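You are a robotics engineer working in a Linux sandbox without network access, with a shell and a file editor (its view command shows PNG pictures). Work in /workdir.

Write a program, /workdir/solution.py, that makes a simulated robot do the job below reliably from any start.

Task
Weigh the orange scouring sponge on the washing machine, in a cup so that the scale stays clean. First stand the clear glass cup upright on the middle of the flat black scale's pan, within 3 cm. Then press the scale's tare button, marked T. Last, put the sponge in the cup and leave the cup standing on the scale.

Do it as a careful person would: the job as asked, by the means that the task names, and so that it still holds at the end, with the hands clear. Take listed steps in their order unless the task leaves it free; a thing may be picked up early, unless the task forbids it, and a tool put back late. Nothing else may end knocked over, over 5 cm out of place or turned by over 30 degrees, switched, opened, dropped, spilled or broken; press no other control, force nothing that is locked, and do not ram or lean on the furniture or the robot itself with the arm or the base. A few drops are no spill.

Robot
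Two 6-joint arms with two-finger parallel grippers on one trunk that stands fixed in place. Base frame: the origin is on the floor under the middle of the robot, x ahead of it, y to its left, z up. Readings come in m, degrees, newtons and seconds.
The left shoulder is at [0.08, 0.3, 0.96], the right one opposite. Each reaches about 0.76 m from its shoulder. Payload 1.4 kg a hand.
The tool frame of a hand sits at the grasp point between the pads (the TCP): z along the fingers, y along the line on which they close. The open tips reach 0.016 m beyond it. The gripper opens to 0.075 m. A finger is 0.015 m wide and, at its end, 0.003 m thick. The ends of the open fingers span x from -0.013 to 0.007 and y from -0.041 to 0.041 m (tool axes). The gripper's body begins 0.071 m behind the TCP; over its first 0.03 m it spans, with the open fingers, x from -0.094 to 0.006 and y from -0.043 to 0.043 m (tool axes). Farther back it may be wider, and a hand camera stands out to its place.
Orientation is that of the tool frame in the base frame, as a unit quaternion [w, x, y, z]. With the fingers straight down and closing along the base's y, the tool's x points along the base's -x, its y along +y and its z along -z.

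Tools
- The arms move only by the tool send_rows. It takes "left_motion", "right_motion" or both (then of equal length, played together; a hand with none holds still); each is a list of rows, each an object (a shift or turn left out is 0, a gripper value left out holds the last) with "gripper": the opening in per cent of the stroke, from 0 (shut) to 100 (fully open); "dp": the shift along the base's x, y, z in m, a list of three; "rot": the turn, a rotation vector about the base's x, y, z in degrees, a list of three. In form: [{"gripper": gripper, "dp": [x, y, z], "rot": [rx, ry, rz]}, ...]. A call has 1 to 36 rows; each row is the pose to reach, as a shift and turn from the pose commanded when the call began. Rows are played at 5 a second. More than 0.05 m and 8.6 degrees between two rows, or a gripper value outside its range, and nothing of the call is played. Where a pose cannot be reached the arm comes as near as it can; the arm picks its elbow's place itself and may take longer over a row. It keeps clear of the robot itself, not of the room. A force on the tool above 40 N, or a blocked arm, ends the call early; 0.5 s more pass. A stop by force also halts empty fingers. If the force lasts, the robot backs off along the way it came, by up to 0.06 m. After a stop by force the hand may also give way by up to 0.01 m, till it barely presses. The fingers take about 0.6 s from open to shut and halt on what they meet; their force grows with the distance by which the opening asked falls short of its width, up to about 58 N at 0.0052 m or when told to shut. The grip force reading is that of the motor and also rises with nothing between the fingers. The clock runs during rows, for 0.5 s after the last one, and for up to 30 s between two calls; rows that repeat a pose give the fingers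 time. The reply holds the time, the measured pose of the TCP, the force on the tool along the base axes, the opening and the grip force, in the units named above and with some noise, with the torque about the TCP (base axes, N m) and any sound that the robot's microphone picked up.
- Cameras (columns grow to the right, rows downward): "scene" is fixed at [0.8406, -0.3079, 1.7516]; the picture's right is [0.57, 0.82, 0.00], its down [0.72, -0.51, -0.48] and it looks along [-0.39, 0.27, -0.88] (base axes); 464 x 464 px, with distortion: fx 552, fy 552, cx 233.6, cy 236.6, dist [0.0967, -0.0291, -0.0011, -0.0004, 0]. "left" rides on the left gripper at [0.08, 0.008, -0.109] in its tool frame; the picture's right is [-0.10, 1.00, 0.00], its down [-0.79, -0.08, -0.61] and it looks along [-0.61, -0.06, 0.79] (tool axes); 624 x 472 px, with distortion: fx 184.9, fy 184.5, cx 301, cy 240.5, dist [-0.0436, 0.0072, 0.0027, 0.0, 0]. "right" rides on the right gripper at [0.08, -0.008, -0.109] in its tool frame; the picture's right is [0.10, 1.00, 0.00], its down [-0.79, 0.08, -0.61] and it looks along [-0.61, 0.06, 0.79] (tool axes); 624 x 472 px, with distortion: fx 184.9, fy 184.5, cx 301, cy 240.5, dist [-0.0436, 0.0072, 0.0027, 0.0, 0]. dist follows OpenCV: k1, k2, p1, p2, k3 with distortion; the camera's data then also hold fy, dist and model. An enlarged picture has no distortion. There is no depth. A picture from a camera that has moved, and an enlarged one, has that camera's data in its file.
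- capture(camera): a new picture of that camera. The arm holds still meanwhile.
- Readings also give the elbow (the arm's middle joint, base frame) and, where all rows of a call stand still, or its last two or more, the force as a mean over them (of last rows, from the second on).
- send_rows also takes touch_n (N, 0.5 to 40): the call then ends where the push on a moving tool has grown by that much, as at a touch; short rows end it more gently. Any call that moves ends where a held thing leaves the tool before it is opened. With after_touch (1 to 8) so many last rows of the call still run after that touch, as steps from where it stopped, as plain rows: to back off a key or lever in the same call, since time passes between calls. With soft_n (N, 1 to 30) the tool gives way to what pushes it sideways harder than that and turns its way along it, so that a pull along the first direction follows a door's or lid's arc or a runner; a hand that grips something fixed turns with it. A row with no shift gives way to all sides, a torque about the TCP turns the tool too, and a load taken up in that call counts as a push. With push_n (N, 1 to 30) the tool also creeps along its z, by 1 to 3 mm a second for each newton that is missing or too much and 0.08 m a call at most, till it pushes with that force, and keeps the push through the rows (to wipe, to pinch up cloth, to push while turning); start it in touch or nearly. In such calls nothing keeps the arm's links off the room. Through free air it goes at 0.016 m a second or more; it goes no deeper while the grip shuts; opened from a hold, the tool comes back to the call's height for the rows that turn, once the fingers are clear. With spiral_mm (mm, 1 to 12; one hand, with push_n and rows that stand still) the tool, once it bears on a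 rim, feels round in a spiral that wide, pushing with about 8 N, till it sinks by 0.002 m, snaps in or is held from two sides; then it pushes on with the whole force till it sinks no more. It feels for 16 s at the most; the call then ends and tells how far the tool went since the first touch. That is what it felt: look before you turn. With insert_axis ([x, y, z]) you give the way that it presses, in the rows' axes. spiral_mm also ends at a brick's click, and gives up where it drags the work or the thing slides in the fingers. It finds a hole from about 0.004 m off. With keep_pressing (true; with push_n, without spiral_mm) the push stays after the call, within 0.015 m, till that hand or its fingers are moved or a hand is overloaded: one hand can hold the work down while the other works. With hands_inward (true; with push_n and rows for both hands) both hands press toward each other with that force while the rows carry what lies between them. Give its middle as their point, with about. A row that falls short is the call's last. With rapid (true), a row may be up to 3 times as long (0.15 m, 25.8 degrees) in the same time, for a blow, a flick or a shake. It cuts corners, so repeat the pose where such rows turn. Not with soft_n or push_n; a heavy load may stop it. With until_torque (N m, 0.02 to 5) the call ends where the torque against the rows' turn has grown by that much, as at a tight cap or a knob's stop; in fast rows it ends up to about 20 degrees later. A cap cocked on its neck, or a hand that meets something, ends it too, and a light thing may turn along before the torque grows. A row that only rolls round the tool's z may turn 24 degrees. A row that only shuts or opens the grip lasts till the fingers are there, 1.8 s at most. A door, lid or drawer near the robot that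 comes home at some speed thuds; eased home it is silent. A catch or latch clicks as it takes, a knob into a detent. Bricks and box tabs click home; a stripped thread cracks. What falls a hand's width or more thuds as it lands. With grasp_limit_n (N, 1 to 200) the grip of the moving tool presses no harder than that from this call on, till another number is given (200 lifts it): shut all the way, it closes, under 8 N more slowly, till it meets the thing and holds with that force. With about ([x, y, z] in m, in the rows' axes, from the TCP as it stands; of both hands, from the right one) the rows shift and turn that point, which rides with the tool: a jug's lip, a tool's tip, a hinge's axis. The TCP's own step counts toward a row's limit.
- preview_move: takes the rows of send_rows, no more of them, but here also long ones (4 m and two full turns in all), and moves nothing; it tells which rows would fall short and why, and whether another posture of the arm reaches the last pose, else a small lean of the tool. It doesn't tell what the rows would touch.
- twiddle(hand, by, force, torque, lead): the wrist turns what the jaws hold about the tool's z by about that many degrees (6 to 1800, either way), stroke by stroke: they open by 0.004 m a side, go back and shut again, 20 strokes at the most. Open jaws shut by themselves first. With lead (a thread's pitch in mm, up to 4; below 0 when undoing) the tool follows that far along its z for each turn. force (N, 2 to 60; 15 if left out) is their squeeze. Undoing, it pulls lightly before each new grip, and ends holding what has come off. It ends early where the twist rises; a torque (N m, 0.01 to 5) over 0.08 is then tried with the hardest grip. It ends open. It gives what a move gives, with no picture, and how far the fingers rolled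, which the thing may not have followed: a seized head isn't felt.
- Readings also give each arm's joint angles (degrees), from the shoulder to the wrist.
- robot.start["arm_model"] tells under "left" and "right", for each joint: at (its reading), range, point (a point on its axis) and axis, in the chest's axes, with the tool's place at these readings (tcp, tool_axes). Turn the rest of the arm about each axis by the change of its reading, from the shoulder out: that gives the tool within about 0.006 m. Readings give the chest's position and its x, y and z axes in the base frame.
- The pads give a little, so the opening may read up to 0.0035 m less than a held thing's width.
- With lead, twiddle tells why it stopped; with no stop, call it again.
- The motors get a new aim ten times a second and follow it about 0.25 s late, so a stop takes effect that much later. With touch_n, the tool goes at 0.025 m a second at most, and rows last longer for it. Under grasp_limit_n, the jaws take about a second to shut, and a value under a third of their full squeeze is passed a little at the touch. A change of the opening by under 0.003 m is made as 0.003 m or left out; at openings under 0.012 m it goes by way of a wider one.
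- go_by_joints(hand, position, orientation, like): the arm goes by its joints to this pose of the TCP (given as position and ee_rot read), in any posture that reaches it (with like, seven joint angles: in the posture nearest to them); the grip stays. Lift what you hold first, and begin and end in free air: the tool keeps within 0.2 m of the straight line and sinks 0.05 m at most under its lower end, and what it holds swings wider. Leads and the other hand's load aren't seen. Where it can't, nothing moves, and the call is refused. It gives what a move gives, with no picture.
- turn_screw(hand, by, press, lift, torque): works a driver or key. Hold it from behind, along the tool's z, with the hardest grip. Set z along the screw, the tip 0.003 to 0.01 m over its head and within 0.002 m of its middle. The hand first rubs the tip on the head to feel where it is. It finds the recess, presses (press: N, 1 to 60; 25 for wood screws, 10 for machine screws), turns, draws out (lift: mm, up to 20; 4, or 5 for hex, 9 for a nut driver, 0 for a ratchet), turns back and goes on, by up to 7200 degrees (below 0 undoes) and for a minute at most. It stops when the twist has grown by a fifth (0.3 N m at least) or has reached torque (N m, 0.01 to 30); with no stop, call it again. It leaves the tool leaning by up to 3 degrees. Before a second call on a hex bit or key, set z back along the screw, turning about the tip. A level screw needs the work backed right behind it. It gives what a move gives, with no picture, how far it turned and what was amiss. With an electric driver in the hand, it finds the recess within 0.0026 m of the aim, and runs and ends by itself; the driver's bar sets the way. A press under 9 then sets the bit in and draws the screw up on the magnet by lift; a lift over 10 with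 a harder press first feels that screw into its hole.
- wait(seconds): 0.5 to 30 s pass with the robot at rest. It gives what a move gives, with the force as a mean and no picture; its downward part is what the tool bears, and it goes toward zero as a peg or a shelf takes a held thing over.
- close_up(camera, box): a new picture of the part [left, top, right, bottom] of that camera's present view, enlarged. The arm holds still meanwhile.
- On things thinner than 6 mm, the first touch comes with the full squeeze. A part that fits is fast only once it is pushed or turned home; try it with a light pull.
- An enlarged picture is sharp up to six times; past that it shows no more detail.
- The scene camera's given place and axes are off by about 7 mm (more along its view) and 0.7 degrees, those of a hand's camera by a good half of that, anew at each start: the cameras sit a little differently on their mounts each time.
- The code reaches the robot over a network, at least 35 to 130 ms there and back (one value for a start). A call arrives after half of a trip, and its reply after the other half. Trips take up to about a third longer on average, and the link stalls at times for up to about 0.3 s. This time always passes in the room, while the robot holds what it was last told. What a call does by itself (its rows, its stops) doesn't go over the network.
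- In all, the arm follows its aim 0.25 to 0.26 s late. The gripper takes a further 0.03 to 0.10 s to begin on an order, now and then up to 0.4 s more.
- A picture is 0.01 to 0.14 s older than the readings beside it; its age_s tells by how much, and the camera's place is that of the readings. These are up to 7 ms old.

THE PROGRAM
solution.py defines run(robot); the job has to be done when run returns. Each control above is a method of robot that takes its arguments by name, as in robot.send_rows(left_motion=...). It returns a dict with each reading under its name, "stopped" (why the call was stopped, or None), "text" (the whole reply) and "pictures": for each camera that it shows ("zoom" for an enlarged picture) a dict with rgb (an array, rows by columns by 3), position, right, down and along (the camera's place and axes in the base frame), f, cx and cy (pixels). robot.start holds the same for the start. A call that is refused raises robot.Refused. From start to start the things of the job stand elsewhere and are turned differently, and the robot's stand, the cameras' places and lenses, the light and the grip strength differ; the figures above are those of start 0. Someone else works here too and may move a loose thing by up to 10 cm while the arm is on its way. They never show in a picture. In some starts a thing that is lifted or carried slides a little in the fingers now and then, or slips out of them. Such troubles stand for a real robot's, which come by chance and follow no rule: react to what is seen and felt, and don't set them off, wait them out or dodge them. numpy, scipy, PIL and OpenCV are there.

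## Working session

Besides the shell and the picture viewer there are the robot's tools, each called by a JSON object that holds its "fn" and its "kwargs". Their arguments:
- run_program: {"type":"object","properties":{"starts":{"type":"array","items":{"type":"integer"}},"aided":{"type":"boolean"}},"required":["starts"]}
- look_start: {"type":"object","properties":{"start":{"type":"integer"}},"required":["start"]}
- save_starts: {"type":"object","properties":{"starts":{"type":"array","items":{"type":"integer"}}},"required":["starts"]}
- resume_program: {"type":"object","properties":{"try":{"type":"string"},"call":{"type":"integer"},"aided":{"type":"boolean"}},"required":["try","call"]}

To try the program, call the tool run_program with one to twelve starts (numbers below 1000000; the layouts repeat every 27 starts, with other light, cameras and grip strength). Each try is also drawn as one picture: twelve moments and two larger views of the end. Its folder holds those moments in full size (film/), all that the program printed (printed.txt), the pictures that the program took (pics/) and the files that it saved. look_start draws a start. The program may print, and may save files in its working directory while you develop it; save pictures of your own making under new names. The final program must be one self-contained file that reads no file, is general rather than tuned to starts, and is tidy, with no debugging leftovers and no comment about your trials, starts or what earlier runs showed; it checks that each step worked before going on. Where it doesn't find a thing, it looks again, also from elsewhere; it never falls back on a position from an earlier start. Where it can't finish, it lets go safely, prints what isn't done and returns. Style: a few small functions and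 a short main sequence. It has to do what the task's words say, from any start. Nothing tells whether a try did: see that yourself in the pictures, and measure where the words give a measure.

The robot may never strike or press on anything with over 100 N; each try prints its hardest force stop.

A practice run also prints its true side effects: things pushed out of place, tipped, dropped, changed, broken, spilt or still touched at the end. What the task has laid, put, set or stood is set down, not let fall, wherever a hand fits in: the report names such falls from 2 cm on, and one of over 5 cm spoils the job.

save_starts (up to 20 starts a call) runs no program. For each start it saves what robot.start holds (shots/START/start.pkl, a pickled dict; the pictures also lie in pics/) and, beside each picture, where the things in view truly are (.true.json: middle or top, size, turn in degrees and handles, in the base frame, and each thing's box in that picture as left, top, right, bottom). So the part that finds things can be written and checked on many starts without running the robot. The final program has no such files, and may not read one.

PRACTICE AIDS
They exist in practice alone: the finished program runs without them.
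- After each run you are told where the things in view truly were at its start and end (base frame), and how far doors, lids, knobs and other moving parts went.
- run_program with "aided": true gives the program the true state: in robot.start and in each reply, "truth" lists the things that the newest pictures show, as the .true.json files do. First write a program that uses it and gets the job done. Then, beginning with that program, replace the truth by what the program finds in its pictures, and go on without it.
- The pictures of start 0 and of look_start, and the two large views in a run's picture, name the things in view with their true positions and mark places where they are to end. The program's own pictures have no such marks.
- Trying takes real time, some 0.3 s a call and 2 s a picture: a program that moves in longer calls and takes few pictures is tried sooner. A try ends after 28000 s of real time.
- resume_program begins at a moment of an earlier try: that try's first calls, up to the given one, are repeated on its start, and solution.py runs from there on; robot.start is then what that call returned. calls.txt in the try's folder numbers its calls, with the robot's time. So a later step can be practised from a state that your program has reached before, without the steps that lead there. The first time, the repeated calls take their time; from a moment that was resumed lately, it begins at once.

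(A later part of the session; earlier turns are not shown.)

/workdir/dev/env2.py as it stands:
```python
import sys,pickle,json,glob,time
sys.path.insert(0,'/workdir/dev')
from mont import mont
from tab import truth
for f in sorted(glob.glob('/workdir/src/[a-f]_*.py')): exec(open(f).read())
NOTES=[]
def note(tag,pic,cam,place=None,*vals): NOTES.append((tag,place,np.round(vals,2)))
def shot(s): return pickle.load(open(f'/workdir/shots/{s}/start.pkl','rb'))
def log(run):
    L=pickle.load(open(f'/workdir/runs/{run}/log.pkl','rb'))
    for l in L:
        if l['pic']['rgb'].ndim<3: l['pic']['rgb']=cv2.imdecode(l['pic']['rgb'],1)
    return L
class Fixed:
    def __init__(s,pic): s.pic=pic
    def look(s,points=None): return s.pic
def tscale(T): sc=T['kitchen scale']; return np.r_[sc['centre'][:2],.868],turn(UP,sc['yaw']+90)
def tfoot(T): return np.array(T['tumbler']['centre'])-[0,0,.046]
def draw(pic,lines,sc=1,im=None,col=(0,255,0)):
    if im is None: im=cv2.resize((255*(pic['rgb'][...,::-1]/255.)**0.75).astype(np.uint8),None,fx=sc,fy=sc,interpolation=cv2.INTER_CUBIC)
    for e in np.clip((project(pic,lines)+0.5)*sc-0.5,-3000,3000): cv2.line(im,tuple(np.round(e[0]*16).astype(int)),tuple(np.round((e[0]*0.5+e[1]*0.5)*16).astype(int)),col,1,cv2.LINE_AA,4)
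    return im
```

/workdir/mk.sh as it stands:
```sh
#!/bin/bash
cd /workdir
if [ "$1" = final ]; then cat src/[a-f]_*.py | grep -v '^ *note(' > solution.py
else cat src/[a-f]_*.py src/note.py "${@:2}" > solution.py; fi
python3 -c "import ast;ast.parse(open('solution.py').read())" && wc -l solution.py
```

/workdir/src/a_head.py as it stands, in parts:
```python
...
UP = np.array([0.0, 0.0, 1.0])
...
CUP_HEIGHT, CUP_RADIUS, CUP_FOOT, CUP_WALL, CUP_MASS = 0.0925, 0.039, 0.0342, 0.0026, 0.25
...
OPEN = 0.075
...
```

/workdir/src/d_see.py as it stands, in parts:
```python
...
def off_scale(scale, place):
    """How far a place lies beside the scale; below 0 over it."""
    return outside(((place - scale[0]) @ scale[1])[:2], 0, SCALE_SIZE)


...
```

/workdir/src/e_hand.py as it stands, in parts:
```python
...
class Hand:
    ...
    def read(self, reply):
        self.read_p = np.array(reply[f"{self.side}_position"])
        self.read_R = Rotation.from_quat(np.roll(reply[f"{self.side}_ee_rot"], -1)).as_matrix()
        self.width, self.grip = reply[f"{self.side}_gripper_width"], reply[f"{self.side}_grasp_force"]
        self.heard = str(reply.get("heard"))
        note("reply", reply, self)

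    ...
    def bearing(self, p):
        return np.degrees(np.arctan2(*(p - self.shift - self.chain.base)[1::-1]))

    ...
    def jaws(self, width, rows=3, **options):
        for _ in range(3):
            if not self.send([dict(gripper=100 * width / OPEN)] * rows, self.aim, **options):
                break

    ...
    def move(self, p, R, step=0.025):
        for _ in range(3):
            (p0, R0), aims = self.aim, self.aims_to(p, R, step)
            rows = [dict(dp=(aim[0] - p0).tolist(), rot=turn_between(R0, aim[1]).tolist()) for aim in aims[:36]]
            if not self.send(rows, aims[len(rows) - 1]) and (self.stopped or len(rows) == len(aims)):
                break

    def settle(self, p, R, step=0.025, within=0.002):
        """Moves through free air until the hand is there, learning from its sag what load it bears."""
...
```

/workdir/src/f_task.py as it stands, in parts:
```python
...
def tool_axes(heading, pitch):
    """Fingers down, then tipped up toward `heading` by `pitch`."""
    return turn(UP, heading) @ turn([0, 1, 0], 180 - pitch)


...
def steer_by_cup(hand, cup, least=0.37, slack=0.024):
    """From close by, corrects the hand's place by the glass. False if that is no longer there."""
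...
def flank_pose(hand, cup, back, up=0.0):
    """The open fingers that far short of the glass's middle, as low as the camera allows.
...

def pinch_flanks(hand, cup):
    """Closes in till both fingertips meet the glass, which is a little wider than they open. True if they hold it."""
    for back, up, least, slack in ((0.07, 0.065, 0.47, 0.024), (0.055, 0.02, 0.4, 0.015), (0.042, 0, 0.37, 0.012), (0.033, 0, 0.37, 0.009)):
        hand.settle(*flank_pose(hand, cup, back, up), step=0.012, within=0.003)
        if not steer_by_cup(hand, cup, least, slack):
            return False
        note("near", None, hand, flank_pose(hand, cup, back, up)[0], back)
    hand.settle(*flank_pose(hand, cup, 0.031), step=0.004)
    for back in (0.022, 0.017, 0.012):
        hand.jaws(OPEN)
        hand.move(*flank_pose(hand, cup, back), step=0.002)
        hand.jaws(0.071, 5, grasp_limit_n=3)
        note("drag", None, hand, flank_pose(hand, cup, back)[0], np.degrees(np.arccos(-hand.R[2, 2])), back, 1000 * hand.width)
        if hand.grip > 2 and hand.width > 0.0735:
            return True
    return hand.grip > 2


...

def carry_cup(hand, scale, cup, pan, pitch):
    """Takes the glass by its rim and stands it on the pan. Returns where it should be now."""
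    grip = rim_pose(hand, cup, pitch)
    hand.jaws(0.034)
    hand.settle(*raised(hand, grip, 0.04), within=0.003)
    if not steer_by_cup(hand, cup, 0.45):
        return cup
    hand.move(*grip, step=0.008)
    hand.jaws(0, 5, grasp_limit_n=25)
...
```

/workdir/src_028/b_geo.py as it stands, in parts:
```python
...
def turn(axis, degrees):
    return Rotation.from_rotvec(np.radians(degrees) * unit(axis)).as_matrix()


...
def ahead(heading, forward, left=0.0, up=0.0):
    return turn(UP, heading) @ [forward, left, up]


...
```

View /workdir/dev/m.png

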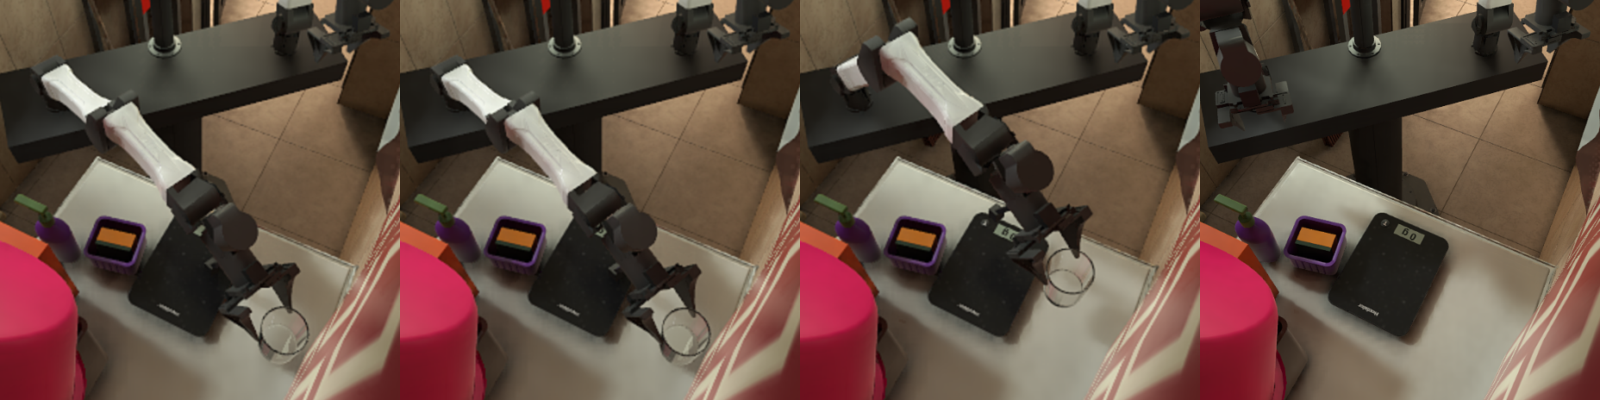

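```bash
cd /workdir && python3 - <<'E'
f='/workdir/src/f_task.py'; s=open(f).read()
a=s.index('def pinch_flanks'); b=s.index('def carry_cup')
s=s[:a]+'''def feel_flanks(hand):
    """Shuts the open fingers a little. True if they meet the glass at once."""
    hand.jaws(0.071, 5, grasp_limit_n=3)
    note("drag", None, hand, hand.p, np.degrees(np.arccos(-hand.R[2, 2])), 1000 * hand.width)
    return hand.grip > 2 and hand.width > 0.0728


def pinch_flanks(hand, cup):
    """Closes in till both fingertips meet the glass, which is a little wider than they open. True if they hold it."""
    hand.jaws(OPEN)
    for back, up, least, slack in ((0.07, 0.065, 0.47, 0.024), (0.055, 0.02, 0.4, 0.015), (0.042, 0, 0.37, 0.012), (0.033, 0, 0.37, 0.009)):
        hand.settle(*flank_pose(hand, cup, back, up), step=0.012, within=0.003)
        if not steer_by_cup(hand, cup, least, slack):
            return False
    hand.settle(*flank_pose(hand, cup, 0.031), step=0.004)
    for back in (0.022, 0.017, 0.012):
        hand.move(*flank_pose(hand, cup, back), step=0.002)
        if feel_flanks(hand):
            return True
        hand.jaws(OPEN)
    return False


def leave_flanks(hand):
    """Backs out downward, since the tapered glass would hang in fingers that rose."""
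    heading = hand.bearing(hand.p)
    for _ in range(3):
        hand.jaws(OPEN)
        hand.move(hand.p + ahead(heading, -0.016, 0, -0.011), turn(ahead(heading, 0, 1), 7) @ hand.R, step=0.005)
        if not feel_flanks(hand):
            break
    hand.jaws(OPEN)
    hand.move(hand.p + ahead(heading, -0.015), hand.R)
    hand.move(hand.p + ahead(heading, -0.015, 0, 0.05), hand.R)


def draw_nearer(hand, scale, cup):
    """Draws a glass that is too far for a grip on its rim toward the robot, clear of the scale."""
    if pinch_flanks(hand, cup):
        pulls = [ahead(hand.bearing(cup) + side, -0.045) for side in sorted(range(-75, 76, 5), key=abs)]
        pull = max(pulls, key=lambda pull: min(off_scale(scale, cup + pull), CUP_FOOT + 0.025))
        hand.move(hand.p + pull + 0.002 * UP, hand.R, step=0.004)
        note("drag2", None, hand, cup)
        cup = cup + pull
    leave_flanks(hand)
    return cup


'''+s[b:]
open(f,'w').write(s)
E
python3 - <<'E'
exec(open('/workdir/dev/env2.py').read())
R=turn(ahead(20,0,1),7)@tool_axes(20,72); print(np.abs(R-tool_axes(20,65)).max())
E
bash mk.sh dbg
```

```text
1.1102230246251565e-16
994 solution.py
```

{"fn": "run_program", "kwargs": {"starts": [26,0,18,25], "aided": true}}

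```text
start 26: the program ran to its end; ended at 204 s after 186 calls; force stops 0; side effects: none; picture: runs/034_start26/film.png
truly, at the start (base frame, m): tumbler middle [0.78, -0.04, 0.896], turned 105.0 degrees; kitchen scale pan top [0.6, -0.147, 0.868], turned -135.0 degrees; kitchen scale tare button middle [0.487, -0.112, 0.869], slid to -0.0 (shut 0.0, open 0.002); scouring sponge middle [0.5, -0.255, 0.884]; tumbler top [0.78, -0.04, 0.862], turned 105.0 degrees; hand soap bottle middle [0.461, -0.359, 0.922], turned -135.0 degrees; soap basket middle [0.5, -0.257, 0.88], turned -123.0 degrees; hand soap pump middle [0.448, -0.372, 1.025], slid to -0.0 (shut 0.0, open 0.013); washing powder box middle [0.527, -0.416, 0.956], turned -135.0 degrees; kitchen scale middle [0.587, -0.134, 0.859], turned -135.0 degrees; washing machine programme dial middle [0.463, -0.031, 0.768], turned to 0.0 degrees (shut 0.0, open 300.0); rag box middle [0.693, -0.46, 0.951], turned -135.0 degrees; detergent drawer middle [0.644, 0.068, 0.767], slid to -0.0 (shut 0.0, open 0.13)
truly, at the end (base frame, m): tumbler middle [0.714, -0.084, 0.903], turned 62.0 degrees; kitchen scale pan top [0.598, -0.149, 0.868], turned -136.0 degrees; kitchen scale tare button middle [0.486, -0.113, 0.869], slid to -0.0 (shut 0.0, open 0.002); scouring sponge middle [0.5, -0.255, 0.884]; tumbler top [0.707, -0.091, 0.871], turned 62.0 degrees; hand soap pump middle [0.448, -0.372, 1.025], slid to -0.0 (shut 0.0, open 0.013); hand soap bottle middle [0.461, -0.359, 0.922], turned -135.0 degrees; washing machine start button middle [0.288, -0.211, 0.776], slid to -0.0 (shut 0.0, open 0.004); soap basket middle [0.5, -0.257, 0.88], turned -123.0 degrees; washing powder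 box middle [0.527, -0.416, 0.956], turned -135.0 degrees; kitchen scale middle [0.585, -0.136, 0.859], turned -136.0 degrees; washing machine programme dial middle [0.463, -0.031, 0.768], turned to 0.0 degrees (shut 0.0, open 300.0)
truly, parts that move: kitchen scale tare button slides from 0 (shut) to 2 (open) mm: -0 at the start, -0 to -0 on the way, -0 at the end; hand soap pump slides from 0 (shut) to 13 (open) mm: -0 at the start, -0 to -0 on the way, -0 at the end; washing machine programme dial turns from 0 (shut) to 300 (open) degrees: 0 at the start, 0 to 0 on the way, 0 at the end; detergent drawer slides from 0 (shut) to 130 (open) mm: -0 at the start, -0 to -0 on the way, -0 at the end; washing machine start button slides from 0 (shut) to 4 (open) mm: -0 at the start, -0 to -0 on the way, -0 at the end
Not done: the glass is not to be seen standing upright

start 0: the program ran to its end; ended at 191 s after 128 calls; force stops 0; side effects: none; picture: runs/034_start0/film.png
truly, at the start (base frame, m): tumbler middle [0.768, -0.049, 0.896], turned -52.0 degrees; kitchen scale pan top [0.6, -0.147, 0.868], turned -135.0 degrees; kitchen scale tare button middle [0.487, -0.112, 0.869], slid to -0.0 (shut 0.0, open 0.002); scouring sponge middle [0.5, -0.255, 0.884]; tumbler top [0.768, -0.049, 0.862], turned -52.0 degrees; hand soap bottle middle [0.461, -0.359, 0.922], turned -135.0 degrees; soap basket middle [0.5, -0.257, 0.88], turned -123.0 degrees; hand soap pump middle [0.448, -0.372, 1.025], slid to -0.0 (shut 0.0, open 0.013); washing powder box middle [0.527, -0.416, 0.956], turned -135.0 degrees; kitchen scale middle [0.587, -0.134, 0.859], turned -135.0 degrees; washing machine programme dial middle [0.463, -0.031, 0.768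], turned to 0.0 degrees (shut 0.0, open 300.0); rag box middle [0.693, -0.46, 0.951], turned -135.0 degrees; detergent drawer middle [0.644, 0.068, 0.767], slid to -0.0 (shut 0.0, open 0.13)
truly, at the end (base frame, m): tumbler middle [0.609, -0.142, 0.914], turned -63.0 degrees; kitchen scale pan top [0.599, -0.147, 0.868], turned -135.0 degrees; kitchen scale tare button middle [0.487, -0.112, 0.869], slid to -0.0 (shut 0.0, open 0.002); scouring sponge middle [0.609, -0.14, 0.925]; tumbler top [0.609, -0.142, 0.88], turned -63.0 degrees; hand soap pump middle [0.448, -0.372, 1.025], slid to -0.0 (shut 0.0, open 0.013); hand soap bottle middle [0.461, -0.359, 0.922], turned -135.0 degrees; washing machine start button middle [0.288, -0.211, 0.776], slid to -0.0 (shut 0.0, open 0.004); soap basket middle [0.5, -0.257, 0.88], turned -123.0 degrees; washing powder box middle [0.527, -0.416, 0.956], turned -135.0 degrees; kitchen scale middle [0.587, -0.134, 0.859], turned -135.0 degrees; washing machine programme dial middle [0.463, -0.031, 0.768], turned to 0.0 degrees (shut 0.0, open 300.0)
truly, parts that move: kitchen scale tare button slides from 0 (shut) to 2 (open) mm: -0 at the start, -0 to 2 on the way, -0 at the end; hand soap pump slides from 0 (shut) to 13 (open) mm: -0 at the start, -0 to -0 on the way, -0 at the end; washing machine programme dial turns from 0 (shut) to 300 (open) degrees: 0 at the start, 0 to 0 on the way, 0 at the end; detergent drawer slides from 0 (shut) to 130 (open) mm: -0 at the start, -0 to -0 on the way, -0 at the end; washing machine door turns from 0 (shut) to 92 (open) degrees: -0 at the start, -0 to -0 on the way, -0 at the end; washing machine start button slides from 0 (shut) to 4 (open) mm: -0 at the start, -0 to -0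 on the way, -0 at the end
Done: the sponge is in the glass on the tared scale.

start 18: the program ran to its end; ended at 197 s after 138 calls; force stops 0; side effects: none; picture: runs/034_start18/film.png
truly, at the start (base frame, m): tumbler middle [0.793, -0.047, 0.896], turned -177.0 degrees; kitchen scale pan top [0.6, -0.147, 0.868], turned -135.0 degrees; kitchen scale tare button middle [0.487, -0.112, 0.869], slid to -0.0 (shut 0.0, open 0.002); scouring sponge middle [0.5, -0.255, 0.884]; tumbler top [0.793, -0.047, 0.862], turned -177.0 degrees; washing machine start button middle [0.288, -0.211, 0.776], slid to -0.0 (shut 0.0, open 0.004); hand soap bottle middle [0.461, -0.359, 0.922], turned -135.0 degrees; soap basket middle [0.5, -0.257, 0.88], turned -123.0 degrees; hand soap pump middle [0.448, -0.372, 1.025], slid to -0.0 (shut 0.0, open 0.013); washing powder box middle [0.527, -0.416, 0.956], turned -135.0 degrees; kitchen scale middle [0.587, -0.134, 0.859], turned -135.0 degrees; washing machine programme dial middle [0.463, -0.031, 0.768], turned to 0.0 degrees (shut 0.0, open 300.0); rag box middle [0.693, -0.46, 0.951], turned -135.0 degrees; detergent drawer middle [0.644, 0.068, 0.767], slid to -0.0 (shut 0.0, open 0.13)
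truly, at the end (base frame, m): tumbler middle [0.613, -0.144, 0.914], turned 173.0 degrees; kitchen scale pan top [0.6, -0.147, 0.868], turned -135.0 degrees; kitchen scale tare button middle [0.487, -0.113, 0.869], slid to -0.0 (shut 0.0, open 0.002); scouring sponge middle [0.612, -0.142, 0.922]; tumbler top [0.613, -0.144, 0.88], turned 173.0 degrees; hand soap pump middle [0.448, -0.372, 1.025], slid to -0.0 (shut 0.0, open 0.013); hand soap bottle middle [0.461, -0.359, 0.922], turned -135.0 degrees; washing machine start button middle [0.288, -0.211, 0.776], slid to -0.0 (shut 0.0, open 0.004); soap basket middle [0.5, -0.257, 0.88], turned -123.0 degrees; washing powder box middle [0.527, -0.416, 0.956], turned -135.0 degrees; kitchen scale middle [0.587, -0.135, 0.859], turned -135.0 degrees; washing machine programme dial middle [0.463, -0.031, 0.768], turned to 0.0 degrees (shut 0.0, open 300.0)
truly, parts that move: kitchen scale tare button slides from 0 (shut) to 2 (open) mm: -0 at the start, -0 to 2 on the way, -0 at the end; washing machine start button slides from 0 (shut) to 4 (open) mm: -0 at the start, -0 to -0 on the way, -0 at the end; hand soap pump slides from 0 (shut) to 13 (open) mm: -0 at the start, -0 to -0 on the way, -0 at the end; washing machine programme dial turns from 0 (shut) to 300 (open) degrees: 0 at the start, 0 to 0 on the way, 0 at the end; detergent drawer slides from 0 (shut) to 130 (open) mm: -0 at the start, -0 to -0 on the way, -0 at the end; washing machine door turns from 0 (shut) to 92 (open) degrees: -0 at the start, -0 to -0 on the way, -0 at the end
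Done: the sponge is in the glass on the tared scale.

start 25: the program ran to its end; ended at 226 s after 157 calls; force stops 0; side effects: none; picture: runs/034_start25/film.png
truly, at the start (base frame, m): tumbler middle [0.708, 0.021, 0.896], turned -53.0 degrees; kitchen scale pan top [0.6, -0.147, 0.868], turned -135.0 degrees; kitchen scale tare button middle [0.487, -0.112, 0.869], slid to -0.0 (shut 0.0, open 0.002); scouring sponge middle [0.5, -0.255, 0.884]; tumbler top [0.708, 0.021, 0.862], turned -53.0 degrees; washing machine start button middle [0.288, -0.211, 0.776], slid to -0.0 (shut 0.0, open 0.004); hand soap bottle middle [0.461, -0.359, 0.922], turned -135.0 degrees; soap basket middle [0.5, -0.257, 0.88], turned -123.0 degrees; hand soap pump middle [0.448, -0.372, 1.025], slid to -0.0 (shut 0.0, open 0.013); washing powder box middle [0.527, -0.416, 0.956], turned -135.0 degrees; kitchen scale middle [0.587, -0.134, 0.859], turned -135.0 degrees; washing machine programme dial middle [0.463, -0.031, 0.768], turned to 0.0 degrees (shut 0.0, open 300.0); rag box middle [0.693, -0.46, 0.951], turned -135.0 degrees; detergent drawer middle [0.644, 0.068, 0.767], slid to -0.0 (shut 0.0, open 0.13)
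truly, at the end (base frame, m): tumbler middle [0.606, -0.147, 0.914], turned -76.0 degrees; kitchen scale pan top [0.6, -0.147, 0.868], turned -135.0 degrees; kitchen scale tare button middle [0.487, -0.112, 0.869], slid to -0.0 (shut 0.0, open 0.002); scouring sponge middle [0.607, -0.147, 0.921]; tumbler top [0.606, -0.147, 0.88], turned -76.0 degrees; hand soap pump middle [0.448, -0.372, 1.025], slid to -0.0 (shut 0.0, open 0.013); hand soap bottle middle [0.461, -0.359, 0.922], turned -135.0 degrees; washing machine start button middle [0.288, -0.211, 0.776], slid to -0.0 (shut 0.0, open 0.004); soap basket middle [0.5, -0.257, 0.88], turned -123.0 degrees; washing powder box middle [0.527, -0.416, 0.956], turned -135.0 degrees; kitchen scale middle [0.587, -0.134, 0.859], turned -135.0 degrees; washing machine programme dial middle [0.463, -0.031, 0.768], turned to 0.0 degrees (shut 0.0, open 300.0)
truly, parts that move: kitchen scale tare button slides from 0 (shut) to 2 (open) mm: -0 at the start, -0 to 1.7 on the way, -0 at the end; washing machine start button slides from 0 (shut) to 4 (open) mm: -0 at the start, -0 to -0 on the way, -0 at the end; hand soap pump slides from 0 (shut) to 13 (open) mm: -0 at the start, -0 to -0 on the way, -0 at the end; washing machine programme dial turns from 0 (shut) to 300 (open) degrees: 0 at the start, 0 to 0 on the way, 0 at the end; detergent drawer slides from 0 (shut) to 130 (open) mm: -0 at the start, -0 to -0 on the way, -0 at the end; washing machine door turns from 0 (shut) to 92 (open) degrees: -0 at the start, -0 to -0 on the way, -0 at the end
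Done: the sponge is in the glass on the tared scale.
```

```bash
cd /workdir; python3 dev/sum.py 034; grep -h "drag" runs/034_start*/notes.txt | cut -c1-80
```

```text
start0 cups drag drag2 drag rim66w9 carry c.46 [click] press fill0.0/0.0 sgrip i(-1,1,11) fill0.18/0.13 t(2,0,12) [left18] t(16,-3,32) t(1,-1,20) t(1,0,-9) fill0.31/0.0 SIDE t9.2,t14.6,t67.8,t79.7,t93.3,t95.8,t111.5,t116.1,t120.9,t142.0,t145.0,t158.7,t174.6,t184.8,t191.1
start18 cups c.25 drag c.18 cups drag drag2 drag rim58w9 carry c.38 [click] press fill0.0/0.0 sgrip i(3,-1,12) fill0.17/0.13 t(4,-1,12) t(17,-5,32) t(3,-3,29) t(4,-2,-2) fill0.31/0.0 SIDE t8.9,t39.9,t60.9,t71.9,t78.1,t89.7,t102.3,t104.7,t119.8,t124.5,t129.1,t149.6,t152.8,t166.3,t180.3,t190.3,t197.4
start25 cups c.21 drag c.08 cups c.45 c.45 c.47 drag drag2 drag rim56w7 rim54w7 carry c.37 [click] press fill0.0/0.0 sgrip i(4,0,11) fill0.2/0.13 t(3,0,12) t(18,-4,39) t(1,0,29) t(-1,-1,-5) fill0.33/0.0 SIDE t8.9,t14.0,t18.2,t31.1,t36.3,t65.3,t120.9,t131.9,t134.2,t150.8,t155.2,t159.8,t179.4,t182.3,t194.7,t209.5,t219.9,t225.7
start26 cups c.44 c.47 drag drag2 drag c.44 drag drag drag drag c.22 cups rim53w3 [left0] rim54w8 [left0] c.21 cups c.34 c.32 c.22 c.22 c.23 c.22 cups c.32 c.29 c.29 c.25 c.23 c.26 cups c.29 c.21 c.28 c.31 c.29 c.2 cups c.32 c.3 c.25 c.26 c.24 c.28 cups c.0 c.35 c.35 c.31 c.18 cups c.34 c.33 c.29 c.36 c.29 c.31 cups c.31 c.3 c.25 c.26 c.27 c.23 cups c.25 c.27 c.29 c.27 c.35 c.21 SIDE t8.8,t115.2,t129.4,t133.2,t151.7,t158.7,t165.2,t171.6,t178.7,t183.8,t189.5,t196.0,t204.0
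drag H 67.94 74.3 off 0,0,0 w 74 g 6.4 F [-5. -2. -0.] L -9
drag2 H off -65,-24,63 w 74 g 5.7 F [-9. -3.  1.] L -9
drag H 60.42 72.0 off 0,0,0 w 72 g 0.1 F [3. 1. 0.] L -9
drag H 62.51 70.3 off 0,0,0 w 70 g 2.4 F [ 1. -0. -1.] L 35
drag H 60.07 73.9 off 0,0,0 w 74 g 5.9 F [-1.  0.  1.] L -10
drag2 H off -64,2,61 w 73 g 4.5 F [-2. -1. -0.] L -10
drag H 52.57 72.0 off 0,0,0 w 72 g 0.0 F [0. 0. 1.] L -10
drag H 53.15 72.0 off 0,0,0 w 72 g 0.0 F [3. 1. 1.] L 22
drag H 59.91 73.9 off 0,0,0 w 74 g 5.8 F [ 1.  1. -0.] L -8
drag2 H off -56,-36,60 w 74 g 4.3 F [1. 2. 1.] L -8
drag H 52.35 72.0 off 0,0,0 w 72 g 0.0 F [-2. -1. -1.] L -8
drag H 72.89 74.7 off 0,0,0 w 75 g 6.6 F [-2.  0. -0.] L 3
drag2 H off -62,-28,71 w 74 g 5.8 F [-3. -1. -0.] L 3
drag H 65.45 72.0 off 0,0,0 w 72 g 0.0 F [ 2.  1. -0.] L 3
drag H 60.8 72.7 off 0,0,0 w 73 g 4.4 F [-5. -1. -0.] L 38
drag H 60.71 72.7 off 0,0,0 w 73 g 4.3 F [-5. -2. -0.] L 38
drag H 62.15 72.7 off 0,0,0 w 73 g 3.8 F [-6. -2. -1.] L 38
drag H 57.82 72.6 off 0,0,0 w 73 g 2.7 F [4. 1. 2.] L 38
```

```bash
cd /workdir; rm -rf src_034; cp -r src src_034; sed -n 14,52p runs/034_start26/notes.txt | cut -c1-130; grep -n "" runs/034_start26/trace.txt | sed -n 28,62p | cut -c1-112
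```

```text
cup H 0.48 152.0 at 774,-36,852 err -6,4,2 tilt 0
cup H 0.47 152.0 at 774,-36,852 err -6,4,2 tilt 0
drag H 72.89 74.7 off 0,0,0 w 75 g 6.6 F [-2.  0. -0.] L 3
drag2 H off -62,-28,71 w 74 g 5.8 F [-3. -1. -0.] L 3
drag H 65.45 72.0 off 0,0,0 w 72 g 0.0 F [ 2.  1. -0.] L 3
locate H 0.96 75.0 -0.69 -9.49 -3.3 -0.1 -0.44 0.36
cup H 0.68 152.0 at 735,-37,852 err -10,3,2 tilt 0
cup H 0.56 152.0 at 735,-46,850 err -10,-6,0 tilt 0
cup H 0.61 152.0 at 735,-46,850 err -10,-6,0 tilt 0
cup H 0.44 152.0 at 736,-39,852 err -9,1,2 tilt 0
cup H 0.48 152.0 at 738,-36,851 err -7,4,1 tilt 0
cup H 0.53 152.0 at 733,-39,853 err -12,1,3 tilt 0
cup H 0.54 152.0 at 735,-37,853 err -10,3,3 tilt 0
cup H 0.59 152.0 at 734,-34,852 err -11,6,2 tilt 0
cup H 0.59 152.0 at 734,-34,852 err -11,6,2 tilt 0
drag H 60.8 72.7 off 0,0,0 w 73 g 4.4 F [-5. -1. -0.] L 38
drag H 60.71 72.7 off 0,0,0 w 73 g 4.3 F [-5. -2. -0.] L 38
drag H 62.15 72.7 off 0,0,0 w 73 g 3.8 F [-6. -2. -1.] L 38
drag H 57.82 72.6 off 0,0,0 w 73 g 2.7 F [4. 1. 2.] L 38
locate H 0.93 68.0 -3.98 1.81 -2.36 -0.14 0.43 -0.42
cup H 0.22 152.0 at 744,-20,852 err 56,45,2 tilt 0
cups H 0.5 0.49 0.27
cup H 0.62 152.0 at 680,-64,855 err -8,1,5 tilt 0
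cup H 0.62 152.0 at 683,-57,853 err -5,8,3 tilt 0
cup H 0.63 152.0 at 685,-54,854 err -3,11,4 tilt 0
rim H 53.0 off 3,1,11 w 3 g 25.9 F [6. 1. 3.] L 38
   ! 124.1 stopped in row 6 (right hand): the held thing left the tool; the comma None w 0
lift H off 7,5,17 w 0 g 39.8 F [2. 1. 1.] L 250
locate H 0.9 79.0 -5.18 -12.95 0.03 0.11 0.13 -0.55
cup H 0.63 152.0 at 687,-69,855 err -8,3,5 tilt 0
cup H 0.56 152.0 at 691,-61,857 err -4,11,7 tilt 0
cup H 0.59 152.0 at 692,-59,854 err -3,13,4 tilt 0
rim H 54.0 off 1,-1,-2 w 8 g 39.4 F [6. 2. 1.] L -2
   ! 146.0 stopped in row 7 (right hand): the held thing left the tool; the comma None w 0
lift H off 7,2,18 w 0 g 25.5 F [1. 0. 1.] L 250
locate H 0.95 74.0 -4.69 -7.45 1.91 -0.07 -0.12 -0.08
cup H 0.21 152.0 at 704,-75,854 err -10,9,-3 tilt 16
cups H 0.3 0.24 0.21
cup H 0.34 152.0 at 722,-72,849 err 8,12,-8 tilt 16
28:18 t58.6 p 669,-80,955 p-aim -14,-6,43 load 3 dq [ 0.  -6.  -0.   7.  -0.1  0. ] q [21. 44. 55. 13.  0.  3.] 
29:18 t61.1 p 600,-104,1031 p-aim -65,-23,72 load 3 dq [  0.    3.8 -38.4  55.5   0.5  -0.5] q [21. 48. 17. 68. 
30:20 t62.7 p 602,-96,1029 p-aim -1,1,-5 load 3 dq [ 0.1  0.2  0.5 -0.1  0.   0. ] q [21. 47. 19. 67.  1.  2.] J
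31:20 t65.5 p 670,-63,981 p-aim 65,34,-50 load 3 dq [  0.8   0.7  21.7 -38.2  -0.1  -0.4] q [21. 48. 40. 29.  1.
32:20 t66.8 p 671,-62,987 p-aim 1,0,2 load 29 dq [-0.   0.1 -0.4 -0.  -0.  -0. ] q [21. 48. 39. 29.  1.  2.] J [
33:22 t70.1 p 685,-56,944 p-aim 14,-3,-46 load 29 dq [-0.7  3.9  3.5 -7.6 -0.1  0.2] q [21. 51. 43. 21.  1.  2.]
34:22 t71.5 p 684,-56,939 p-aim -1,0,-4 load 2 dq [ 0.1  0.1  0.5 -0.2 -0.  -0. ] q [21. 52. 44. 21.  1.  2.] J 
35:24 t74.0 p 696,-51,917 p-aim 15,6,-24 load 2 dq [ 0.   6.3 -6.4  0.4 -0.1  0.1] q [21. 58. 37. 22.  1.  2.] J
36:26 t75.9 p 704,-46,923 p-aim 8,5,4 load 2 dq [ 0.2  3.3 -7.   3.5 -0.3  0. ] q [21. 61. 30. 26.  1.  2.] J [2
37:26 t77.3 p 704,-47,922 p-aim 0,1,1 load -14 dq [ 0.1 -0.  -0.3  0.3 -0.2  0. ] q [21. 61. 30. 26.  1.  2.] J 
38:28 t79.4 p 707,-48,917 p-aim 2,4,-1 load -14 dq [ 0.3  1.5 -2.7  1.3 -0.1  0.1] q [21. 63. 27. 27.  1.  2.] J
39:28 t80.8 p 706,-48,915 p-aim 0,0,-4 load 6 dq [ 0.   0.   0.8 -0.8 -0.1  0.1] q [21. 62. 29. 26.  1.  2.] J [
40:28 t82.3 p 707,-47,920 p-aim 1,0,-1 load 38 dq [ 0.   0.2 -0.1 -0.2 -0.   0. ] q [21. 62. 28. 26.  1.  2.] J 
41:28 t84.5 p 715,-41,924 p-aim 7,7,0 load 38 dq [ 0.3  4.8 -9.3  4.4  0.1  0. ] q [21. 67. 19. 31.  1.  2.] J [
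42:28 t86.1 p 715,-40,925 p-aim -1,4,0 load 38 dq [ 0.3 -0.  -0.  -0.1  0.1  0. ] q [21. 67. 18. 31.  1.  2.] J 
43:29 t87.2 p 715,-41,925 p-aim -1,4,0 load 38 dq [ 0.3 -0.   0.  -0.1  0.1  0. ] q [21. 67. 18. 31.  1.  2.] J 
44:29 t89.2 p 719,-37,926 p-aim 3,7,1 load 38 dq [  0.4   5.6 -11.6   6.1   0.1  -0.1] q [21. 72.  7. 37.  1.  2
45:29 t90.8 p 719,-37,926 p-aim -2,5,2 load 38 dq [ 0.4  1.1 -2.8  1.7  0.2 -0. ] q [21. 72.  8. 36.  1.  2.] J 
46:30 t91.9 p 719,-37,926 p-aim -2,5,2 load 38 dq [ 0.4  1.3 -3.1  1.9  0.2 -0. ] q [21. 72.  8. 36.  1.  2.] J 
47:30 t94.2 p 724,-39,925 p-aim 3,3,1 load 38 dq [ 0.1  0.5  0.  -1.8  0.1  0. ] q [21. 71. 11. 33.  1.  2.] J [
48:30 t95.8 p 724,-39,925 p-aim -1,2,1 load 38 dq [ 0.1 -0.1 -0.   0.2  0.1  0. ] q [21. 71. 10. 33.  1.  2.] J 
49:31 t96.9 p 724,-39,925 p-aim -1,2,1 load 38 dq [ 0.1 -0.1 -0.   0.2  0.1  0. ] q [21. 71. 10. 33.  1.  2.] J 
50:31 t98.1 p 724,-39,925 p-aim -1,2,1 load 38 dq [ 0.1 -0.1 -0.   0.2  0.1  0. ] q [21. 71. 10. 33.  1.  2.] J 
51:31 t100.1 p 710,-42,927 p-aim -14,-1,1 load 38 dq [ 0.3  0.5 -4.7  8.6  0.1  0.1] q [21. 72.  6. 41.  1.  2.]
52:31 t101.6 p 710,-42,926 p-aim 4,3,10 load 38 dq [ 0.2 -0.3  0.  -1.6 -0.1  0.1] q [21. 72.  6. 41.  1.  2.] J
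53:32 t102.8 p 710,-42,926 p-aim 4,3,10 load 38 dq [ 0.2 -0.3  0.  -1.6 -0.1  0.1] q [21. 72.  6. 41.  1.  2.] J
54:32 t104.2 p 700,-51,924 p-aim -7,-5,7 load 38 dq [ -0.2 -10.7  21.  -12.3  -0.2   0.3] q [21. 61. 27. 31.  1.
55:32 t106.0 p 679,-60,943 p-aim -18,-12,11 load 38 dq [-0.4 -2.7 -1.2  8.8 -0.2  0.3] q [21. 58. 26. 39.  1.  2
56:32 t108.4 p 604,-92,1030 p-aim -81,-36,49 load 38 dq [ -0.5 -10.9  -1.4  26.4   0.1  -0.1] q [20. 45. 23. 63.
57:36 t113.1 p 608,-95,1038 p-aim 0,1,3 load 38 dq [ 0.1 -0.1 -0.2 -0.  -0.1  0.1] q [20. 46. 21. 65.  1.  2.] J
58:36 t115.2 p 686,-104,984 p-aim 77,-8,-50 load 38 dq [ -3.5  11.5  -3.7 -16.1   3.   -2.2] q [17. 57. 18. 49. 
59:38 t118.6 p 696,-101,946 p-aim 15,11,-43 load 38 dq [ 0.7  5.7 -0.9 -4.8 -0.9  0.5] q [17. 63. 17. 44.  3.  0
60:38 t121.4 p 697,-99,955 p-aim 1,1,7 load 38 dq [ 0.  -0.3 -0.3 -0.3  0.1  0.1] q [17. 63. 16. 44.  3.  0.] J 
61:39 t124.1 p 694,-97,989 p-aim -1,2,42 load 250 dq [ 0.3  0.9 -9.5  5.9 -0.1  0. ] q [18. 64.  6. 51.  3.  0.]
62:41 t125.5 p 694,-98,993 p-aim 0,-1,4 load 250 dq [-0.  -0.  -0.7  0.5  0.  -0. ] q [18. 64.  6. 51.  3.  0.] 
```

```bash
cd /workdir && for d in runs/0{16,19,20,21,27,28,29,31,34}_*; do [ -f $d/notes.txt ] && awk -v d=${d#runs/} '/^rim/{r=$0; sub(/ F .*/,"",r); printf "%s %s", d, r; pend=1; next} pend&&/left the tool/{printf " LEFT(%s)", $6} pend&&/^lift/{printf " lift %s w%s", $4,$6} pend&&/^carry/{printf " carry %s w%s",$4,$6} pend&&/^down/{printf " down w%s\n",$6; pend=0} pend&&/^(cup|cups) /&&!c{ } pend&&/^locate/&&prev!~/^carry/{printf "\n"; pend=0} {prev=$0}' $d/notes.txt; done
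```

```text
016_start16 rim H 33.0 off -1,1,0 w 4 g 24.1 carry -2,-1,-3 w4 carry -1,-1,-3 w4 down w4
016_start20 rim H 64.0 off -5,-3,-2 w 12 g 21.8 carry -10,-6,-29 w7 carry -4,0,-10 w7 down w7
016_start20 rim H 38.0 off 0,2,1 w 5 g 24.3 carry -3,-1,-6 w5 carry 1,-3,-3 w5 down w5
016_start20 rim H 39.0 off 0,0,-1 w 5 g 23.8 carry -3,-2,-5 w5 LEFT(7) carry 6,1,12 w0019_start1 rim H 55.0 off -1,0,-3 w 6 g 53.8 lift -7,-2,-4 w6 carry 0,0,-6 w6 down w6
019_start16 rim H 33.0 off 0,1,-3 w 5 g 23.7 lift -6,-2,-13 w5 down w5
019_start16 rim H 30.0 off 0,0,-1 w 5 g 24.4 lift -4,-2,-5 w5 carry 1,2,3 w5 down w5
019_start16 rim H 25.0 off 1,1,1 w 5 g 24.4 lift -2,-1,-3 w5 carry -1,-1,1 w5 down w5
019_start18 rim H 67.0 off 2,2,-3 w 13 g 22.0 lift -9,-3,-12 w8 down w8
019_start20 rim H 63.0 off 0,0,1 w 8 g 22.1 lift -8,-3,-22 w6 down w6
019_start20 rim H 67.0 off 0,0,5 w 6 g 23.8 lift -7,-3,-14 w6 down w6
019_start20 rim H 65.0 off 0,1,2 w 8 g 24.3 lift -11,-3,-24 w7 down w7
019_start20 rim H 61.0 off 0,1,-3 w 9 g 28.2 lift -10,-3,-12 w7 down w7
019_start20 rim H 59.0 off 2,3,6 w 6 g 23.6 LEFT(4) lift 1,-2,17 w0
019_start20 rim H 58.0 off 0,1,5 w 5 g 23.8 lift -7,-2,1 w5 carry 1,0,0 w4 down w4
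019_start20 rim H 40.0 off 0,1,-1 w 5 g 23.2 lift -1,-1,-2 w5 carry 0,0,-3 w5 down w5
020_start20 rim H 63.0 off 1,0,6 w 5 g 24.7 lift -10,-5,-15 w6 down w5
021_start1 rim H 55.0 off -1,0,-3 w 7 g 48.7 lift -1,0,-3 w6 carry -2,-2,2 w6 down w6
021_start1 rim H 50.0 off 1,2,-5 w 6 g 50.4 lift -2,0,-4 w6 carry -1,-1,0 w6 down w6
021_start3 rim H 48.0 off 1,2,3 w 6 g 27.8 lift 1,-1,-2 w6 carry 1,-1,2 w6 down w6
027_start1 rim H 55.0 off -1,1,-4 w 8 g 23.0 LEFT(6) lift 3,0,24 w0
027_start1 rim H 52.0 off 2,-1,2 w 6 g 24.3 lift 0,-1,0 w6 carry 1,-1,-2 w6 down w6
027_start1 rim H 50.0 off 0,-1,4 w 5 g 25.0 LEFT(5) lift 7,-4,10 w0
027_start1 rim H 50.0 off 3,0,10 w 3 g 24.2 lift 2,0,2 w3 carry 1,-2,4 w3 down w3
027_start14 rim H 45.0 off -1,1,-3 w 6 g 22.9 lift 1,1,1 w6 carry 1,-2,0 w6 down w6
027_start18 rim H 66.0 off 0,3,2 w 6 g 53.3 lift -1,0,-4 w6 carry -2,1,-2 w6 down w6
028_start14 rim H 45.0 off -2,5,-1 w 6 g 22.7 lift -1,4,0 w6 carry -2,2,-1 w6 down w6
028_start20 rim H 64.0 off -1,1,-1 w 10 g 28.6 lift 0,0,-3 w10 carry 2,0,3 w10 down w9
028_start3 rim H 48.0 off 0,3,-1 w 6 g 27.7 lift 0,-1,-2 w6 carry -1,-1,-1 w6 down w6
029_start1 rim H 55.0 off -1,-1,-1 w 6 g 24.0 lift 1,-1,-1 w6 carry -2,-1,-3 w6 down w6
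029_start15 rim H 30.0 off 0,2,1 w 5 g 25.7 lift 1,-1,0 w5 carry -1,-2,2 w5 down w5
029_start17 rim H 55.0 off 2,0,3 w 6 g 26.7 lift 1,-1,0 w6 LEFT(4) carry 74,113,28 w0
029_start17 rim H 55.0 off -1,-1,0 w 7 g 41.5 lift 1,-2,-3 w6 carry 0,-2,-2 w6 down w6
029_start19 rim H 45.0 off 0,1,-1 w 6 g 44.2 lift -1,-2,-6 w6 carry 1,-1,-3 w6 down w6
029_start21 rim H 47.0 off -1,0,-4 w 6 g 24.8 lift 0,0,-2 w6 carry 3,-1,2 w6 down w6
029_start25 rim H 58.0 off -2,1,0 w 8 g 22.0 lift 1,-1,-2 w7 carry 0,-1,2 w7 down w7
029_start4 rim H 25.0 off 0,1,-4 w 4 g 26.9 lift 1,-2,0 w4 carry 0,-1,-1 w4 down w4
031_start17 rim H 60.0 off 1,2,5 w 6 g 27.2 lift 0,-1,-4 w5 carry 1,0,1 w5 down w5
034_start0 rim H 66.0 off 0,1,2 w 9 g 28.2 lift -1,-1,4 w8 carry 1,-2,-2 w8 down w8
034_start18 rim H 58.0 off -2,1,-4 w 9 g 29.1 lift -2,-2,-3 w6 carry -2,-1,-2 w6 down w6
034_start25 rim H 56.0 off 1,0,-1 w 7 g 29.5 lift -2,-3,-14 w7 down w7
034_start25 rim H 54.0 off 1,3,-1 w 7 g 23.7 lift 0,2,1 w7 carry 3,-1,2 w6 down w6
034_start26 rim H 53.0 off 3,1,11 w 3 g 25.9 LEFT(6) lift 7,5,17 w0
034_start26 rim H 54.0 off 1,-1,-2 w 8 g 39.4 LEFT(7) lift 7,2,18 w0
```

```bash
cd /workdir && grep -n -A3 "^rim" runs/034_start25/notes.txt | cut -c1-120; n=$(grep -n "^rim" runs/034_start25/notes.txt | head -1 | cut -d: -f1); awk -v n=$n '$1>=n-1 && $1<=n+1' runs/034_start25/trace.txt | cut -c1-160; grep -B8 -m1 "^rim" runs/034_start25/notes.txt | cut -c1-100
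```

```text
29:rim H 56.0 off 1,0,-1 w 7 g 29.5 F [-4. -2.  0.] L -8
30-lift H off -2,-3,-14 w 7 g 26.5 F [14.  8. -1.] L 340
31-down H off 3,1,8 w 7 g 26.2 F [-2.  0. -3.] L 340
32-down H off 1,0,2 w 7 g 25.3 F [-0.  0. -1.] L 0
--
37:rim H 54.0 off 1,3,-1 w 7 g 23.7 F [1. 1. 1.] L 45
38-lift H off 0,2,1 w 7 g 21.0 F [-11.  -6.  -6.] L 324
39-carry H off 3,-1,2 w 6 g 52.6 F [ 2.  1. -2.] L 324
40-locate H 0.69 109.0 -2.01 -1.1 3.16 -0.14 -0.16 -0.21
28 t76.5 p 665,11,944 p-aim 11,7,-39 load -8 dq [ 0.1  4.   1.2 -5.1 -0.2 -0.1] q [27. 63. 19. 41.  2. -2.] J [27.3, 62.9, 0.0, 32.8, 27.1, 87.9, -2.3] w 32
28 t79.3 p 665,11,943 p-aim 1,0,0 load -8 dq [-0.   0.5 -1.   0.5  0.  -0.1] q [27. 63. 19. 41.  2. -2.] J [27.3, 62.9, 0.0, 33.1, 26.7, 87.8, -2.3] w 7
29 t81.2 p 657,6,958 p-aim -7,-5,15 load 250 dq [-0.1 -0.6 -3.4  5.6 -0.  -0.3] q [27. 62. 17. 46.  2. -2.] J [27.3, 61.8, 0.0, 30.6, 31.8, 87.9, -2.5] w 7
29 t82.8 p 660,6,964 p-aim -6,-6,-35 load 334 dq [-0.2  1.   2.6  1.2 -0.1 -0.3] q [27. 61. 18. 44.  2. -3.] J [27.2, 61.1, 0.0, 31.5, 30.4, 88.0, -2.5] w 7
29 t84.2 p 663,8,993 p-aim -4,-5,-14 load 382 dq [-0.1  1.2 -1.3  3.3 -0.5 -0.3] q [27. 61. 14. 45.  2. -2.] J [27.2, 60.6, 0.0, 28.0, 31.2, 88.2, -2.5] w 7
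29 t85.7 p 657,5,957 p-aim -11,-8,-56 load 253 dq [-0.2  1.3  4.4  2.5  0.1 -0.3] q [27. 61. 20. 44.  2. -3.] J [27.2, 60.5, 0.0, 33.6, 30.0, 87.8, -2.5] w 7
30 t87.3 p 659,5,954 p-aim -6,-7,-45 load 340 dq [-0.2 -0.1  6.8 -1.7 -0.  -0.7] q [27. 60. 22. 41.  2. -3.] J [27.1, 59.7, 0.0, 36.4, 27.0, 87.8, -2.8] w 7
30 t89.0 p 659,6,952 p-aim -7,-4,-36 load 340 dq [ 0.   0.5  4.1 -0.  -0.3 -0.2] q [27. 59. 25. 39.  2. -3.] J [27.2, 59.0, 0.0, 38.5, 25.1, 88.1, -2.8] w 7
cup H 0.5 152.0 at 679,66,855 err -3,0,5 tilt 0
drag H 59.91 73.9 off 0,0,0 w 74 g 5.8 F [ 1.  1. -0.] L -8
drag2 H off -56,-36,60 w 74 g 4.3 F [1. 2. 1.] L -8
drag H 52.35 72.0 off 0,0,0 w 72 g 0.0 F [-2. -1. -1.] L -8
locate H 0.93 72.0 -1.76 -3.35 -0.95 0.05 -0.12 0.12
cup H 0.62 152.0 at 644,44,855 err 0,0,5 tilt 0
cup H 0.57 152.0 at 646,46,854 err 2,2,4 tilt 0
cup H 0.59 152.0 at 645,47,855 err 1,3,5 tilt 0
rim H 56.0 off 1,0,-1 w 7 g 29.5 F [-4. -2.  0.] L -8
```

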